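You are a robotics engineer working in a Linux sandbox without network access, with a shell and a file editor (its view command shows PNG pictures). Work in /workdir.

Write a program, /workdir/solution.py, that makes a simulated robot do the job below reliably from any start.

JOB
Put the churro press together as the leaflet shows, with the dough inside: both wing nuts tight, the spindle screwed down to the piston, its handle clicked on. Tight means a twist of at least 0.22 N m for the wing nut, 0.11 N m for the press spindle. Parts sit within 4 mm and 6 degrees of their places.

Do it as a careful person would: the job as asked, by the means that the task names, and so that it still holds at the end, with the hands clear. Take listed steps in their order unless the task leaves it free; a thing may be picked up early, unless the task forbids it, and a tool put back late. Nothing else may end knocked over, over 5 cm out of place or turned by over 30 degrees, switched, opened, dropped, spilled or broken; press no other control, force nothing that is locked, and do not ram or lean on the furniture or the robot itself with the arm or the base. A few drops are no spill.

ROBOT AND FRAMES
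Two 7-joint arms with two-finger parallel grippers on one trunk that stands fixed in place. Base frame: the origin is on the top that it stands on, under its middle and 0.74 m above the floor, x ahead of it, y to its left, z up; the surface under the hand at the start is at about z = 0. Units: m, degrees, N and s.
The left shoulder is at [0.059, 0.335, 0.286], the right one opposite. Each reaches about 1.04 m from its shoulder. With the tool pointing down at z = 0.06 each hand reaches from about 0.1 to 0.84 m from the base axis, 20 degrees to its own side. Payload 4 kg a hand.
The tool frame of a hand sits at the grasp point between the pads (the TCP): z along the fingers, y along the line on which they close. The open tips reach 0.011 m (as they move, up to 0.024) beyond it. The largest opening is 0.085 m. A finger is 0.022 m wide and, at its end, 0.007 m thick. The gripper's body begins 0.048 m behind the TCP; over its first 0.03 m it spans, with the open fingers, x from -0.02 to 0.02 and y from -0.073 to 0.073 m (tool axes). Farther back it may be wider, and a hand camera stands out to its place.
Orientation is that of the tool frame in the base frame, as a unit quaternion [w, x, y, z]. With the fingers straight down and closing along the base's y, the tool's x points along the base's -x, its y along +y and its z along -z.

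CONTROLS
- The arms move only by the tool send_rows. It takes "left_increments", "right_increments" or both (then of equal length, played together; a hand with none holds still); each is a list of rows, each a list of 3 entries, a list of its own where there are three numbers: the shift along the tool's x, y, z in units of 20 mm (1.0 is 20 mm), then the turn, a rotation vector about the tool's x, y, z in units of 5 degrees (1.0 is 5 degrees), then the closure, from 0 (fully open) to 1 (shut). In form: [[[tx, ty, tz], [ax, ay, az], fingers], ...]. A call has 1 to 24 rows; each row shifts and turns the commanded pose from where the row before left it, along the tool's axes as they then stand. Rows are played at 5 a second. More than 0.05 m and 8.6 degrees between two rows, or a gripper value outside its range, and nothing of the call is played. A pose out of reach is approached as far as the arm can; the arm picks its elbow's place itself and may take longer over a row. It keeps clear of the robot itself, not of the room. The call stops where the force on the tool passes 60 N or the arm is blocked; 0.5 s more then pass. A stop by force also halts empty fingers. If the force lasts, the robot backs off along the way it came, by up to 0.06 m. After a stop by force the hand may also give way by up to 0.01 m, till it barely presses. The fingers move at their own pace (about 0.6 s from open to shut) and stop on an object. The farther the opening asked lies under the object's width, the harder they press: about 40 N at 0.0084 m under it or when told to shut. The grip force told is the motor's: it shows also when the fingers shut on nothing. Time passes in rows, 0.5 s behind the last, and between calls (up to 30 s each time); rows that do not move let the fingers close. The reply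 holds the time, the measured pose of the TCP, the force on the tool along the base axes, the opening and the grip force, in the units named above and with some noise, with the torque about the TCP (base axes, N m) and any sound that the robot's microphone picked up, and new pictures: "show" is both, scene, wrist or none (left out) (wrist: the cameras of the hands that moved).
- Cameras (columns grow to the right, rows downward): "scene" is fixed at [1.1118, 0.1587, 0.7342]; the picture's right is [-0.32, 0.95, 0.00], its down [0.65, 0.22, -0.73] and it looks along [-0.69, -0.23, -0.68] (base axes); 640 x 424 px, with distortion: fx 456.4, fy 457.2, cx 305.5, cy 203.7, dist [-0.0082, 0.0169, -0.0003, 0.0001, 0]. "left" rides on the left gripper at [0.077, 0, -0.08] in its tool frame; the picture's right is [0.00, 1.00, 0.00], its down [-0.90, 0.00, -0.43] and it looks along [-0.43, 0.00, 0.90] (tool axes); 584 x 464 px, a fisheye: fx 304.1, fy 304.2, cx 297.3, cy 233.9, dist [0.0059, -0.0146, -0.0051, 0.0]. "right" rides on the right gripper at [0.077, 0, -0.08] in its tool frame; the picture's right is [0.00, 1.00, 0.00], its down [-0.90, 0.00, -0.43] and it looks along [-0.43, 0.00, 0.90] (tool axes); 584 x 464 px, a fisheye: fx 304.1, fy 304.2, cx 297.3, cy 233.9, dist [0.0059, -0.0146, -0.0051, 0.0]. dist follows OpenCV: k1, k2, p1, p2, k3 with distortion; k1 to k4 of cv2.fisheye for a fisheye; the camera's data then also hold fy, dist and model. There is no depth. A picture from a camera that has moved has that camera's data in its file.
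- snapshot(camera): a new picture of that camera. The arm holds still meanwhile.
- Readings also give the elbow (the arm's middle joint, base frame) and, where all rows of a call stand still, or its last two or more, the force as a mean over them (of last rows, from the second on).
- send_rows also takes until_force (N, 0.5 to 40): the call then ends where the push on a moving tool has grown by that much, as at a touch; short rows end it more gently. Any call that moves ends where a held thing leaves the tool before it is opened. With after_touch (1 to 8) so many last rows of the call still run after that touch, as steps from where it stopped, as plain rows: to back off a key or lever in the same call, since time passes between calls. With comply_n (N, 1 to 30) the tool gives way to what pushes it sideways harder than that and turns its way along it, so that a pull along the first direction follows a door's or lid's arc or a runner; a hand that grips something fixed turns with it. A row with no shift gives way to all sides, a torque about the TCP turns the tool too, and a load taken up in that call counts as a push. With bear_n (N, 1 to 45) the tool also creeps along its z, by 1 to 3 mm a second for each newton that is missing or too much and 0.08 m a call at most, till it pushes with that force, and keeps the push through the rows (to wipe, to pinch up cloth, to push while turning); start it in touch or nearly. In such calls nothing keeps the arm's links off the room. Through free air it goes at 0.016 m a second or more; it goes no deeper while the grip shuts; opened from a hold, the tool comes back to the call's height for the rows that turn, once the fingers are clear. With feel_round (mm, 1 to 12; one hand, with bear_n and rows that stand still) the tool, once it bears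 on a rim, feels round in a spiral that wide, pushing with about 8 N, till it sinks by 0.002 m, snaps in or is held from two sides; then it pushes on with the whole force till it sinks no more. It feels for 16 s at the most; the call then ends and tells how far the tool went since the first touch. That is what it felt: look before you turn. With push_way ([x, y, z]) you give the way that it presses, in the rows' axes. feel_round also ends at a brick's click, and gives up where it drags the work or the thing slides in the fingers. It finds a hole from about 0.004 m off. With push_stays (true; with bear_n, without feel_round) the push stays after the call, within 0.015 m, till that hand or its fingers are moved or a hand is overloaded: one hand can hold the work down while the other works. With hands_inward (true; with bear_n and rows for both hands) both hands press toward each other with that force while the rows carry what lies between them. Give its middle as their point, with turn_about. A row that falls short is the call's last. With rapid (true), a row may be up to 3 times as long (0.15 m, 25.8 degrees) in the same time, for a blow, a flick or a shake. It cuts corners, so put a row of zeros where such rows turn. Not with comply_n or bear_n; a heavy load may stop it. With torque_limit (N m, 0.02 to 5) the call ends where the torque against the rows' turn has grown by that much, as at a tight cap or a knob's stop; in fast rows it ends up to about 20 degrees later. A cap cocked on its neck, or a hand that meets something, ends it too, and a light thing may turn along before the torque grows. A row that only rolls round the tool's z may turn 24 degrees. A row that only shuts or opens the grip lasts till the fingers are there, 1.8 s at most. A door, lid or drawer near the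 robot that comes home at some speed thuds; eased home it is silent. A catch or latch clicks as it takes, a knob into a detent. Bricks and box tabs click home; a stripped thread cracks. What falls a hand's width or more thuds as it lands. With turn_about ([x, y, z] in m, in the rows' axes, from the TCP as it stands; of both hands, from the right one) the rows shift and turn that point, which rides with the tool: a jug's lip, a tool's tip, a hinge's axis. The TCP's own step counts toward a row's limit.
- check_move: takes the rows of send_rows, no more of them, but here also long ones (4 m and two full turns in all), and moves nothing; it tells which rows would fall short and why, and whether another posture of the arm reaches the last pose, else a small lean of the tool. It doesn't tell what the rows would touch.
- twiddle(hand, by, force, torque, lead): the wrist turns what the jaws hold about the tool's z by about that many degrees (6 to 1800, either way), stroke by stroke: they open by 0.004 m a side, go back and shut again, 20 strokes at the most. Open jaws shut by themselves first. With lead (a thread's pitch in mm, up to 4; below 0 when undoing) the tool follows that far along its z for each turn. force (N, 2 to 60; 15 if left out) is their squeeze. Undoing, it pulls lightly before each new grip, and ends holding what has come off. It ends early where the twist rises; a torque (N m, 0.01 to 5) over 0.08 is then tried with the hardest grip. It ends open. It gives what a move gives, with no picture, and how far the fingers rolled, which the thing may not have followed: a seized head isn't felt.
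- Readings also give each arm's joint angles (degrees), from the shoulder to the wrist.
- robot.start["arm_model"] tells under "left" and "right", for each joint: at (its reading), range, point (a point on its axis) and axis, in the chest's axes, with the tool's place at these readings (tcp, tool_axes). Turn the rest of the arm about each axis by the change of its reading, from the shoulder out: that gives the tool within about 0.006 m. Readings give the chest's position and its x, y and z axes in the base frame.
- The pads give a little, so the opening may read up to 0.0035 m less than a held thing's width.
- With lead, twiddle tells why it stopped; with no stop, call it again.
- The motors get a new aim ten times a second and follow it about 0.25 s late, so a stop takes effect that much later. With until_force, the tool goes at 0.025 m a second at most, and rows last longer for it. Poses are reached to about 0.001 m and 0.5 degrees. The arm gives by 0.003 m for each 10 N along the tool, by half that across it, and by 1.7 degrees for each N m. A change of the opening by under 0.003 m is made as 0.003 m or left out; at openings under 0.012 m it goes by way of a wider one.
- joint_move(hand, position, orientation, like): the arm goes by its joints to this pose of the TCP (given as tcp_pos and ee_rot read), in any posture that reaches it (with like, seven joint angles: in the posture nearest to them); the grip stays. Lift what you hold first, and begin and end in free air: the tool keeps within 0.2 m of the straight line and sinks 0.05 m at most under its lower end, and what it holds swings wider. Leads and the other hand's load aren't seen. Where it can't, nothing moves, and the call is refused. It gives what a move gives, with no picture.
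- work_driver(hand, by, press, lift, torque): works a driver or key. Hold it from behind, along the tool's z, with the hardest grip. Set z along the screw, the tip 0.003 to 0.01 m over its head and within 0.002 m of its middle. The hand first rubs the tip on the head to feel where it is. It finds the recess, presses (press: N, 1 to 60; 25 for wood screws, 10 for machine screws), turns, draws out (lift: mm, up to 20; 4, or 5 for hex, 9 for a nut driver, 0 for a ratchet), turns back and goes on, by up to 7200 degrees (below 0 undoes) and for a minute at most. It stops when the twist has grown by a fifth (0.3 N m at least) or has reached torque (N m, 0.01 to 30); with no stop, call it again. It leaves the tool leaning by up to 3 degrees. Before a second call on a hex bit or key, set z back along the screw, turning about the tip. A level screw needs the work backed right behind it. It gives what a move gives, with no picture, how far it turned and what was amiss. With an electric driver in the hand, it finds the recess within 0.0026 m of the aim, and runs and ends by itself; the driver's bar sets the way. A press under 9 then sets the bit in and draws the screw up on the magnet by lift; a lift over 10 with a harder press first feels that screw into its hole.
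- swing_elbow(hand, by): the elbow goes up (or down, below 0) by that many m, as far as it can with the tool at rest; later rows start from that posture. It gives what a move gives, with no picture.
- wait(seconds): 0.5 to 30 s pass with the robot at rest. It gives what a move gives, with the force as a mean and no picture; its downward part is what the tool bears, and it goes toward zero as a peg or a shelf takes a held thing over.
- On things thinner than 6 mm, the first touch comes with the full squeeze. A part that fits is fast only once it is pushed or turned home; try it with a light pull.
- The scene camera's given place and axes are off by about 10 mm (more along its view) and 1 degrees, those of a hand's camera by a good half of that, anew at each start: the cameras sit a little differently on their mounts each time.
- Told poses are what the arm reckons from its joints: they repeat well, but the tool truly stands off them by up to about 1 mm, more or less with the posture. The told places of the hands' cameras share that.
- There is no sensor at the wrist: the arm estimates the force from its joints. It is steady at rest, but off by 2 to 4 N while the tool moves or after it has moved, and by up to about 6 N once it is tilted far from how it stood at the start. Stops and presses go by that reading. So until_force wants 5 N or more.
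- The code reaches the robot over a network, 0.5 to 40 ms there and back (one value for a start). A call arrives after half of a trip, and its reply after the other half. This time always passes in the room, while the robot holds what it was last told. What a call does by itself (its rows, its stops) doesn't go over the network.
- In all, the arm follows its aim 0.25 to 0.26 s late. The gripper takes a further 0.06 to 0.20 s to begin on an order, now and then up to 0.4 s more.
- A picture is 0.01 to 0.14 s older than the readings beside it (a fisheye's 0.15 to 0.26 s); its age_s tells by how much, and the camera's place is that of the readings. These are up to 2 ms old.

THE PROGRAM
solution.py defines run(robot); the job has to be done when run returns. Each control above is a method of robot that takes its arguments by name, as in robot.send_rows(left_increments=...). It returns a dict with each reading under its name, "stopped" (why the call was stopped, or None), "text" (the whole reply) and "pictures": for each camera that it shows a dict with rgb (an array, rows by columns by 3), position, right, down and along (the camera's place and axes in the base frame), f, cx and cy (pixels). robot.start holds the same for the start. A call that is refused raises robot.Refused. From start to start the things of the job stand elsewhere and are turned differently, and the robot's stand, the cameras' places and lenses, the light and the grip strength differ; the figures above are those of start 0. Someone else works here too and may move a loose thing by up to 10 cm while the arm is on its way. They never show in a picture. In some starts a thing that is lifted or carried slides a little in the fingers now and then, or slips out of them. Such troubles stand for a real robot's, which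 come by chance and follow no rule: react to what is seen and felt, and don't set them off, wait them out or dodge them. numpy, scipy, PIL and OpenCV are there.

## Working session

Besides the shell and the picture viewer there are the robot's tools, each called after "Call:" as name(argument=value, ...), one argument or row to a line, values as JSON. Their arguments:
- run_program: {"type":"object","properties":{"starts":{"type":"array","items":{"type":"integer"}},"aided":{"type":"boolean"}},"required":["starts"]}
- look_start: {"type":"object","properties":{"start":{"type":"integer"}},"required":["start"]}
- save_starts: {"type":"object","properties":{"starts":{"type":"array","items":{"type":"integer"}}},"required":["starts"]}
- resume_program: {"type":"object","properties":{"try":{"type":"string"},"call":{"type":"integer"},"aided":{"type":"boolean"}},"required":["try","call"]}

Start 0 reads:
time_s: 0.0
left_tcp_pos: [0.417, 0.1946, 0.3656]
left_ee_rot: [0.0, 0.0, 1.0, 0.0]
left_contact_force: [0.0, 0.0, 0.0]
left_torque: [0.0, 0.0, 0.0]
left_finger_gap: 0.0852
left_grasp_force: 0.1
left_joint angles: [-8.6, 12.3, -37.1, 84.4, 7.4, 85.7, 151.7]
left_elbow: [0.144, 0.3487, 0.698]
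right_tcp_pos: [0.429, -0.165, 0.351]
right_ee_rot: [0.001, 0.0, 1.0, 0.001]
right_contact_force: [0.0, 0.0, 0.0]
right_torque: [0.0, 0.0, 0.0]
right_finger_gap: 0.0852
right_grasp_force: 0.0
right_joint angles: [-5.6, 16.6, -40.3, 83.0, 10.7, 84.3, 145.4]
right_elbow: [0.175, -0.348, 0.69]
chest position: [0.0001, 0.0, 0.2858]
chest axes: [[1.0, -0.0002, 0.0], [0.0002, 1.0, 0.0], [0.0, 0.0, 1.0]]
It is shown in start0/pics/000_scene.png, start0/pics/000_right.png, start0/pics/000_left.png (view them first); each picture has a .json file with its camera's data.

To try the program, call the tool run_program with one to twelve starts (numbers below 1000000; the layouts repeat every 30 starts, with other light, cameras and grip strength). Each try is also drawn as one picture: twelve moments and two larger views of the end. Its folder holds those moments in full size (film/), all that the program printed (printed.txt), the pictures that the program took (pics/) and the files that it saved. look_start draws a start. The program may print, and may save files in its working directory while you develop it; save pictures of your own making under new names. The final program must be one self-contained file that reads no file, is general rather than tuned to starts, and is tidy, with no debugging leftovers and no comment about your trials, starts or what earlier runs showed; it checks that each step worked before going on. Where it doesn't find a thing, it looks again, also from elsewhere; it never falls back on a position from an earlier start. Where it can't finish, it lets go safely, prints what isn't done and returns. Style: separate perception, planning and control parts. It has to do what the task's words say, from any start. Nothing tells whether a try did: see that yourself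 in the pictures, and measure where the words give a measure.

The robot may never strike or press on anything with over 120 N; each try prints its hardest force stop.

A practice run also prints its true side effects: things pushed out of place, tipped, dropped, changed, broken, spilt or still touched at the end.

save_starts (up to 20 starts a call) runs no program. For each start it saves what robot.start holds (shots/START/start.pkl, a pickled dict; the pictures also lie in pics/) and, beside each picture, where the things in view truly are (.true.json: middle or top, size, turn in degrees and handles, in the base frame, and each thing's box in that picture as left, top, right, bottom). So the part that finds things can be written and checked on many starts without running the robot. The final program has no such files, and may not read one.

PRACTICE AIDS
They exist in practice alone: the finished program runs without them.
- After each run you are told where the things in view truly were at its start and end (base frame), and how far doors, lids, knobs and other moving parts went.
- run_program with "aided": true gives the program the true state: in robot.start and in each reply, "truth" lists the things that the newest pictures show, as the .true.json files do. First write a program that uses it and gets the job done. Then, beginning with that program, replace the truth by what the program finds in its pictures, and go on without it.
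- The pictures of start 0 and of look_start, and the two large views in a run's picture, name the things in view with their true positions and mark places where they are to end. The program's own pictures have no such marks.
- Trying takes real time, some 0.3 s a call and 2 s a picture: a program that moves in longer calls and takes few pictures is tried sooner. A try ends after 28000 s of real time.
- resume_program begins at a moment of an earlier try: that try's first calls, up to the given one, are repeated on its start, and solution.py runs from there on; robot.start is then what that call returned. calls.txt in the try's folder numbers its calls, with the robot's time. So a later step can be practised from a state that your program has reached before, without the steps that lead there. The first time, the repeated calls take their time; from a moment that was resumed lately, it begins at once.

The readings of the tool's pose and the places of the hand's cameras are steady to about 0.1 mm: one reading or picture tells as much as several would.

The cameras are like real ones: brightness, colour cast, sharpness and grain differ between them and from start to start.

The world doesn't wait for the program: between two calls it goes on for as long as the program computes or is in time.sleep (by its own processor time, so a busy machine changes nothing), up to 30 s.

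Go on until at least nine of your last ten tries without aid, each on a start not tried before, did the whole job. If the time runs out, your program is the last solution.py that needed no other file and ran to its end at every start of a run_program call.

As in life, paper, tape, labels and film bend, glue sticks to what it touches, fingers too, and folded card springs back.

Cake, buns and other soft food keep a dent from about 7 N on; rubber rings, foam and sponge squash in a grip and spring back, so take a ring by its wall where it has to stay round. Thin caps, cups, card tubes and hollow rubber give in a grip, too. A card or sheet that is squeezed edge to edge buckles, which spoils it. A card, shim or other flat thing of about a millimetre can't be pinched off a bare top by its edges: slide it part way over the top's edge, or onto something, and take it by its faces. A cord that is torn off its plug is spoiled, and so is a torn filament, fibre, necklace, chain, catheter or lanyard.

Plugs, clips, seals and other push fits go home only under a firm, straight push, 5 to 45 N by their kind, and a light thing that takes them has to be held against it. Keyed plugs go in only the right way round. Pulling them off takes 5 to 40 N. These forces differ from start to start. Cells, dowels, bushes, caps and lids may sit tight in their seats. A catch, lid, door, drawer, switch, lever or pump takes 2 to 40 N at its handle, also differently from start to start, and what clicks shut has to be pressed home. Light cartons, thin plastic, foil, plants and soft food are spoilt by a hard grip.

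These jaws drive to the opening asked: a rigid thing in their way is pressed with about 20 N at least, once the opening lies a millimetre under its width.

```bash
cd /workdir; ls -laR . | head -50; cat start0/pics/*.json; nproc; python3 -V
```

```text
.:
total 16
drwxr-xr-x  4 agent agent 4096 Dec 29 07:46 .
drwxr-xr-x 22 root  root  4096 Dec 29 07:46 ..
drwxr-xr-x  2 agent agent 4096 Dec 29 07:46 pics
drwxr-xr-x  3 agent agent 4096 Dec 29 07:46 start0

./pics:
total 8
drwxr-xr-x 2 agent agent 4096 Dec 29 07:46 .
drwxr-xr-x 4 agent agent 4096 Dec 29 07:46 ..

./start0:
total 12
drwxr-xr-x 3 agent agent 4096 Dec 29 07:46 .
drwxr-xr-x 4 agent agent 4096 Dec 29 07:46 ..
drwxr-xr-x 2 agent agent 4096 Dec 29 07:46 pics

./start0/pics:
total 1156
drwxr-xr-x 2 agent agent   4096 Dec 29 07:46 .
drwxr-xr-x 3 agent agent   4096 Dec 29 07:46 ..
-rw-r--r-- 1 agent agent    269 Jan  1  1970 000_left.json
-rw-r--r-- 1 agent agent 378348 Jan  1  1970 000_left.png
-rw-r--r-- 1 agent agent    267 Jan  1  1970 000_right.json
-rw-r--r-- 1 agent agent 379185 Jan  1  1970 000_right.png
-rw-r--r-- 1 agent agent    274 Jan  1  1970 000_scene.json
-rw-r--r-- 1 agent agent 399119 Jan  1  1970 000_scene.png
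{"position": [0.3389, 0.1953, 0.4456], "right": [0.0009, 1.0, 0.0015], "down": [0.9031, -0.0014, 0.4294], "along": [0.4294, 0.0009, -0.9031], "f": 304.1, "cx": 297.3, "cy": 233.9, "fy": 304.2, "dist": [0.0059, -0.0146, -0.0051, 0.0], "model": "fisheye", "age_s": 0.235}{"position": [0.3521, -0.1653, 0.4301], "right": [0.0007, 1.0, 0.0026], "down": [0.903, -0.0017, 0.4296], "along": [0.4296, 0.002, -0.903], "f": 304.1, "cx": 297.3, "cy": 233.9, "fy": 304.2, "dist": [0.0059, -0.0146, -0.0051, 0.0], "model": "fisheye", "age_s": 0.202}{"position": [1.1118, 0.1587, 0.7342], "right": [-0.318, 0.9481, 0.0], "down": [0.6479, 0.2173, -0.73], "along": [-0.6922, -0.2321, -0.6834], "f": 456.4, "cx": 305.5, "cy": 203.7, "fy": 457.2, "dist": [-0.0082, 0.0169, -0.0003, 0.0001, 0], "model": "radial", "age_s": 0.082}2
Python 3.13.15
```

View /workdir/start0/pics/000_scene.png

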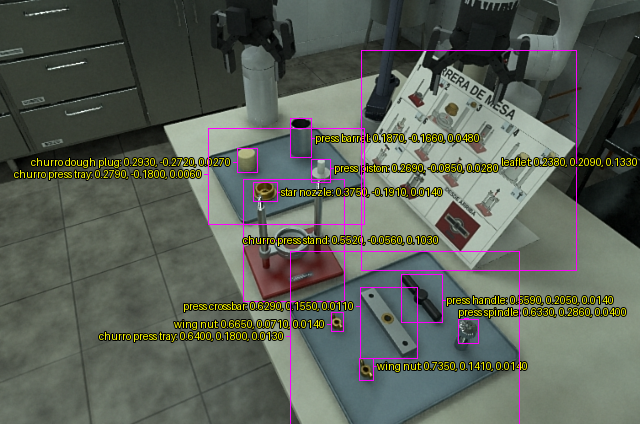

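View /workdir/start0/pics/000_right.png

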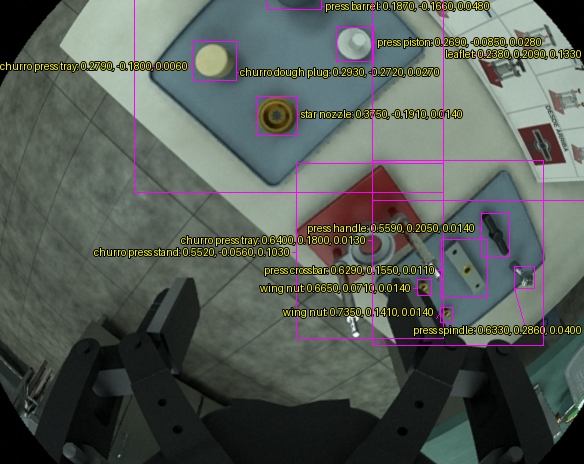

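View /workdir/start0/pics/000_left.png

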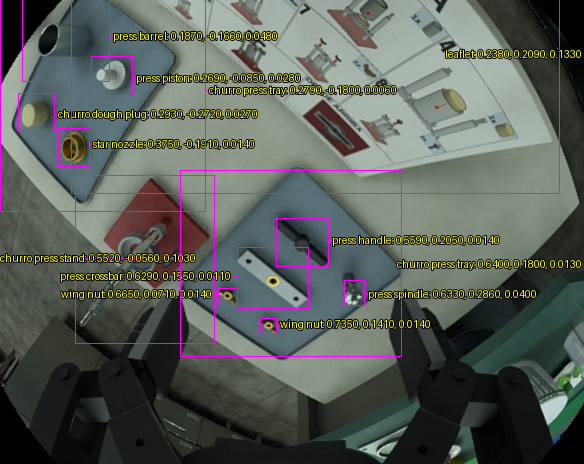

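Call:
save_starts(
  starts=[0,1,2,3,4,5,6,7,8,9,10,11,12,13,14,15,16,17,18,19],
)

```text
shots/0: start.pkl, pics/000_scene.true.json, pics/000_right.true.json, pics/000_left.true.json
shots/1: start.pkl, pics/000_scene.true.json, pics/000_right.true.json, pics/000_left.true.json
shots/2: start.pkl, pics/000_scene.true.json, pics/000_right.true.json, pics/000_left.true.json
shots/3: start.pkl, pics/000_scene.true.json, pics/000_right.true.json, pics/000_left.true.json
shots/4: start.pkl, pics/000_scene.true.json, pics/000_right.true.json, pics/000_left.true.json
shots/5: start.pkl, pics/000_scene.true.json, pics/000_right.true.json, pics/000_left.true.json
shots/6: start.pkl, pics/000_scene.true.json, pics/000_right.true.json, pics/000_left.true.json
shots/7: start.pkl, pics/000_scene.true.json, pics/000_right.true.json, pics/000_left.true.json
shots/8: start.pkl, pics/000_scene.true.json, pics/000_right.true.json, pics/000_left.true.json
shots/9: start.pkl, pics/000_scene.true.json, pics/000_right.true.json, pics/000_left.true.json
shots/10: start.pkl, pics/000_scene.true.json, pics/000_right.true.json, pics/000_left.true.json
shots/11: start.pkl, pics/000_scene.true.json, pics/000_right.true.json, pics/000_left.true.json
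shots/12: start.pkl, pics/000_scene.true.json, pics/000_right.true.json, pics/000_left.true.json
shots/13: start.pkl, pics/000_scene.true.json, pics/000_right.true.json, pics/000_left.true.json
shots/14: start.pkl, pics/000_scene.true.json, pics/000_right.true.json, pics/000_left.true.json
shots/15: start.pkl, pics/000_scene.true.json, pics/000_right.true.json, pics/000_left.true.json
shots/16: start.pkl, pics/000_scene.true.json, pics/000_right.true.json, pics/000_left.true.json
shots/17: start.pkl, pics/000_scene.true.json, pics/000_right.true.json, pics/000_left.true.json
shots/18: start.pkl, pics/000_scene.true.json, pics/000_right.true.json, pics/000_left.true.json
shots/19: start.pkl, pics/000_scene.true.json, pics/000_right.true.json, pics/000_left.true.json
```

Call:
look_start(
  start=1,
)

```text
time_s: 0.0
left_tcp_pos: [0.414, 0.2001, 0.3314]
left_ee_rot: [0.0, 0.001, 1.0, 0.0]
left_contact_force: [0.0, 0.0, 0.0]
left_torque: [0.0, 0.0, 0.0]
left_finger_gap: 0.0851
left_grasp_force: 0.1
left_joint angles: [-32.8, 27.7, -80.9, 90.1, 27.3, 85.7, 130.8]
left_elbow: [0.214, 0.442, 0.6611]
right_tcp_pos: [0.428, -0.1674, 0.2623]
right_ee_rot: [0.0, 0.001, 1.0, 0.0]
right_contact_force: [0.0, 0.0, 0.0]
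right_torque: [0.0, 0.0, 0.0]
right_finger_gap: 0.0851
right_grasp_force: 0.1
right_joint angles: [-11.1, 22.1, -48.4, 95.8, 17.4, 70.0, 138.8]
right_elbow: [0.209, -0.367, 0.677]
chest position: [-0.0001, -0.0001, 0.2858]
chest axes: [[1.0, -0.0002, 0.0], [0.0002, 1.0, 0.0], [0.0, 0.0, 1.0]]
pictures: runs/002_start1/pics/000_scene.png, runs/002_start1/pics/000_right.png, runs/002_start1/pics/000_left.png
```

Call:
save_starts(
  starts=[20,21,22,23,24,25,26,27,28,29],
)

```text
shots/20: start.pkl, pics/000_scene.true.json, pics/000_right.true.json, pics/000_left.true.json
shots/21: start.pkl, pics/000_scene.true.json, pics/000_right.true.json, pics/000_left.true.json
shots/22: start.pkl, pics/000_scene.true.json, pics/000_right.true.json, pics/000_left.true.json
shots/23: start.pkl, pics/000_scene.true.json, pics/000_right.true.json, pics/000_left.true.json
shots/24: start.pkl, pics/000_scene.true.json, pics/000_right.true.json, pics/000_left.true.json
shots/25: start.pkl, pics/000_scene.true.json, pics/000_right.true.json, pics/000_left.true.json
shots/26: start.pkl, pics/000_scene.true.json, pics/000_right.true.json, pics/000_left.true.json
shots/27: start.pkl, pics/000_scene.true.json, pics/000_right.true.json, pics/000_left.true.json
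shots/28: start.pkl, pics/000_scene.true.json, pics/000_right.true.json, pics/000_left.true.json
shots/29: start.pkl, pics/000_scene.true.json, pics/000_right.true.json, pics/000_left.true.json
```

```bash
cd /workdir; ls -R shots/0 runs; for f in shots/0/pics/*.true.json; do echo $f; cat $f; echo; done
```

```text
runs:
002_start1

runs/002_start1:
pics

runs/002_start1/pics:
000_left.json
000_left.png
000_right.json
000_right.png
000_scene.json
000_scene.png

shots/0:
pics
start.pkl

shots/0/pics:
000_left.json
000_left.png
000_left.true.json
000_right.json
000_right.png
000_right.true.json
000_scene.json
000_scene.png
000_scene.true.json
shots/0/pics/000_left.true.json
{"time_s": 0.0, "things": [{"name": "churro press stand", "centre": [0.552, -0.056, 0.103], "size": [0.17, 0.14, 0.205], "yaw": 131.0, "tilt": 0, "foot_top_z": [0.0, 0.205], "box": [75, 175, 214, 343]}, {"name": "star nozzle", "centre": [0.375, -0.191, 0.014], "size": [0.055, 0.055, 0.02], "yaw": 45.0, "tilt": 0, "foot_top_z": [0.004, 0.024], "box": [58, 128, 89, 166]}, {"name": "press barrel", "centre": [0.187, -0.166, 0.048], "size": [0.055, 0.055, 0.088], "yaw": 45.0, "tilt": 0, "foot_top_z": [0.004, 0.092], "box": [22, -4, 109, 81]}, {"name": "churro dough plug", "centre": [0.293, -0.272, 0.027], "size": [0.044, 0.044, 0.045], "yaw": 45.0, "tilt": 0, "foot_top_z": [0.004, 0.049], "box": [18, 93, 54, 131]}, {"name": "press piston", "centre": [0.269, -0.085, 0.028], "size": [0.046, 0.046, 0.048], "yaw": 45.0, "tilt": 0, "foot_top_z": [0.004, 0.052], "box": [91, 56, 132, 95]}, {"name": "press crossbar", "centre": [0.629, 0.155, 0.011], "size": [0.14, 0.03, 0.014], "yaw": 45.0, "tilt": 0, "foot_top_z": [0.004, 0.018], "box": [237, 247, 308, 308]}, {"name": "wing nut", "centre": [0.665, 0.071, 0.014],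 "size": [0.038, 0.017, 0.02], "yaw": 45.0, "tilt": 0, "foot_top_z": [0.004, 0.024], "box": [218, 288, 237, 305]}, {"name": "wing nut", "centre": [0.735, 0.141, 0.014], "size": [0.038, 0.017, 0.02], "yaw": 45.0, "tilt": 0, "foot_top_z": [0.004, 0.024], "box": [260, 318, 276, 333]}, {"name": "press spindle", "centre": [0.633, 0.286, 0.04], "size": [0.03, 0.03, 0.072], "yaw": 45.0, "tilt": 0, "foot_top_z": [0.004, 0.076], "box": [344, 280, 364, 305]}, {"name": "press handle", "centre": [0.559, 0.205, 0.014], "size": [0.11, 0.024, 0.02], "yaw": 45.0, "tilt": 0, "foot_top_z": [0.004, 0.024], "box": [276, 218, 328, 266]}, {"name": "leaflet", "centre": [0.238, 0.209, 0.133], "size": [0.42, 0.193, 0.265], "yaw": 46.0, "tilt": 0, "foot_top_z": [0.0, 0.265], "box": [71, -81, 559, 193]}, {"name": "churro press tray", "centre": [0.279, -0.18, 0.006], "size": [0.27, 0.32, 0.012], "yaw": 45.0, "tilt": 0, "foot_top_z": [0.0, 0.012], "box": [0, -51, 205, 211]}, {"name": "churro press tray", "centre": [0.64, 0.18, 0.013], "size": [0.27, 0.32, 0.026], "yaw": 45.0, "tilt": 0, "foot_top_z": [0.0, 0.026], "box": [180, 170, 401, 356]}]}
shots/0/pics/000_right.true.json
{"time_s": 0.0, "things": [{"name": "churro press stand", "centre": [0.552, -0.056, 0.103], "size": [0.17, 0.14, 0.205], "yaw": 131.0, "tilt": 0, "foot_top_z": [0.0, 0.205], "box": [296, 163, 443, 338]}, {"name": "star nozzle", "centre": [0.375, -0.191, 0.014], "size": [0.055, 0.055, 0.02], "yaw": 45.0, "tilt": 0, "foot_top_z": [0.004, 0.024], "box": [257, 96, 297, 135]}, {"name": "press barrel", "centre": [0.187, -0.166, 0.048], "size": [0.055, 0.055, 0.088], "yaw": 45.0, "tilt": 0, "foot_top_z": [0.004, 0.092], "box": [267, -49, 321, 9]}, {"name": "churro dough plug", "centre": [0.293, -0.272, 0.027], "size": [0.044, 0.044,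 0.045], "yaw": 45.0, "tilt": 0, "foot_top_z": [0.004, 0.049], "box": [193, 41, 236, 80]}, {"name": "press piston", "centre": [0.269, -0.085, 0.028], "size": [0.046, 0.046, 0.048], "yaw": 45.0, "tilt": 0, "foot_top_z": [0.004, 0.052], "box": [336, 27, 373, 61]}, {"name": "press crossbar", "centre": [0.629, 0.155, 0.011], "size": [0.14, 0.03, 0.014], "yaw": 45.0, "tilt": 0, "foot_top_z": [0.004, 0.018], "box": [441, 239, 487, 297]}, {"name": "wing nut", "centre": [0.665, 0.071, 0.014], "size": [0.038, 0.017, 0.02], "yaw": 45.0, "tilt": 0, "foot_top_z": [0.004, 0.024], "box": [417, 279, 431, 295]}, {"name": "wing nut", "centre": [0.735, 0.141, 0.014], "size": [0.038, 0.017, 0.02], "yaw": 45.0, "tilt": 0, "foot_top_z": [0.004, 0.024], "box": [440, 307, 452, 322]}, {"name": "press spindle", "centre": [0.633, 0.286, 0.04], "size": [0.03, 0.03, 0.072], "yaw": 45.0, "tilt": 0, "foot_top_z": [0.004, 0.076], "box": [514, 266, 534, 288]}, {"name": "press handle", "centre": [0.559, 0.205, 0.014], "size": [0.11, 0.024, 0.02], "yaw": 45.0, "tilt": 0, "foot_top_z": [0.004, 0.024], "box": [481, 213, 509, 256]}, {"name": "leaflet", "centre": [0.238, 0.209, 0.133], "size": [0.42, 0.193, 0.265], "yaw": 46.0, "tilt": 0, "foot_top_z": [0.0, 0.265], "box": [372, -96, 632, 200]}, {"name": "churro press tray", "centre": [0.279, -0.18, 0.006], "size": [0.27, 0.32, 0.012], "yaw": 45.0, "tilt": 0, "foot_top_z": [0.0, 0.012], "box": [134, -59, 443, 192]}, {"name": "churro press tray", "centre": [0.64, 0.18, 0.013], "size": [0.27, 0.32, 0.026], "yaw": 45.0, "tilt": 0, "foot_top_z": [0.0, 0.026], "box": [372, 160, 543, 345]}]}
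shots/0/pics/000_scene.true.json
{"time_s": 0.0, "things": [{"name": "churro press stand", "centre": [0.552, -0.056, 0.103], "size": [0.17, 0.14, 0.205], "yaw": 131.0, "tilt": 0, "foot_top_z": [0.0, 0.205], "box": [243, 179, 344, 301]}, {"name": "star nozzle", "centre": [0.375, -0.191, 0.014], "size": [0.055, 0.055, 0.02], "yaw": 45.0, "tilt": 0, "foot_top_z": [0.004, 0.024], "box": [253, 182, 277, 201]}, {"name": "press barrel", "centre": [0.187, -0.166, 0.048], "size": [0.055, 0.055, 0.088], "yaw": 45.0, "tilt": 0, "foot_top_z": [0.004, 0.092], "box": [290, 118, 311, 157]}, {"name": "churro dough plug", "centre": [0.293, -0.272, 0.027], "size": [0.044, 0.044, 0.045], "yaw": 45.0, "tilt": 0, "foot_top_z": [0.004, 0.049], "box": [237, 148, 257, 172]}, {"name": "press piston", "centre": [0.269, -0.085, 0.028], "size": [0.046, 0.046, 0.048], "yaw": 45.0, "tilt": 0, "foot_top_z": [0.004, 0.052], "box": [311, 159, 330, 182]}, {"name": "press crossbar", "centre": [0.629, 0.155, 0.011], "size": [0.14, 0.03, 0.014], "yaw": 45.0, "tilt": 0, "foot_top_z": [0.004, 0.018], "box": [360, 287, 417, 358]}, {"name": "wing nut", "centre": [0.665, 0.071, 0.014], "size": [0.038, 0.017, 0.02], "yaw": 45.0, "tilt": 0, "foot_top_z": [0.004, 0.024], "box": [331, 312, 343, 331]}, {"name": "wing nut", "centre": [0.735, 0.141, 0.014], "size": [0.038, 0.017, 0.02], "yaw": 45.0, "tilt": 0, "foot_top_z": [0.004, 0.024], "box": [359, 358, 373, 380]}, {"name": "press spindle", "centre": [0.633, 0.286, 0.04], "size": [0.03, 0.03, 0.072], "yaw": 45.0, "tilt": 0, "foot_top_z": [0.004, 0.076], "box": [458, 319, 478, 343]}, {"name": "press handle", "centre": [0.559, 0.205, 0.014], "size": [0.11, 0.024, 0.02], "yaw": 45.0, "tilt": 0, "foot_top_z": [0.004, 0.024], "box": [401, 274, 442, 322]}, {"name": "leaflet",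 "centre": [0.238, 0.209, 0.133], "size": [0.42, 0.193, 0.265], "yaw": 46.0, "tilt": 0, "foot_top_z": [0.0, 0.265], "box": [361, 50, 576, 270]}, {"name": "churro press tray", "centre": [0.279, -0.18, 0.006], "size": [0.27, 0.32, 0.012], "yaw": 45.0, "tilt": 0, "foot_top_z": [0.0, 0.012], "box": [208, 128, 364, 224]}, {"name": "churro press tray", "centre": [0.64, 0.18, 0.013], "size": [0.27, 0.32, 0.026], "yaw": 45.0, "tilt": 0, "foot_top_z": [0.0, 0.026], "box": [290, 251, 519, 426]}]}
```

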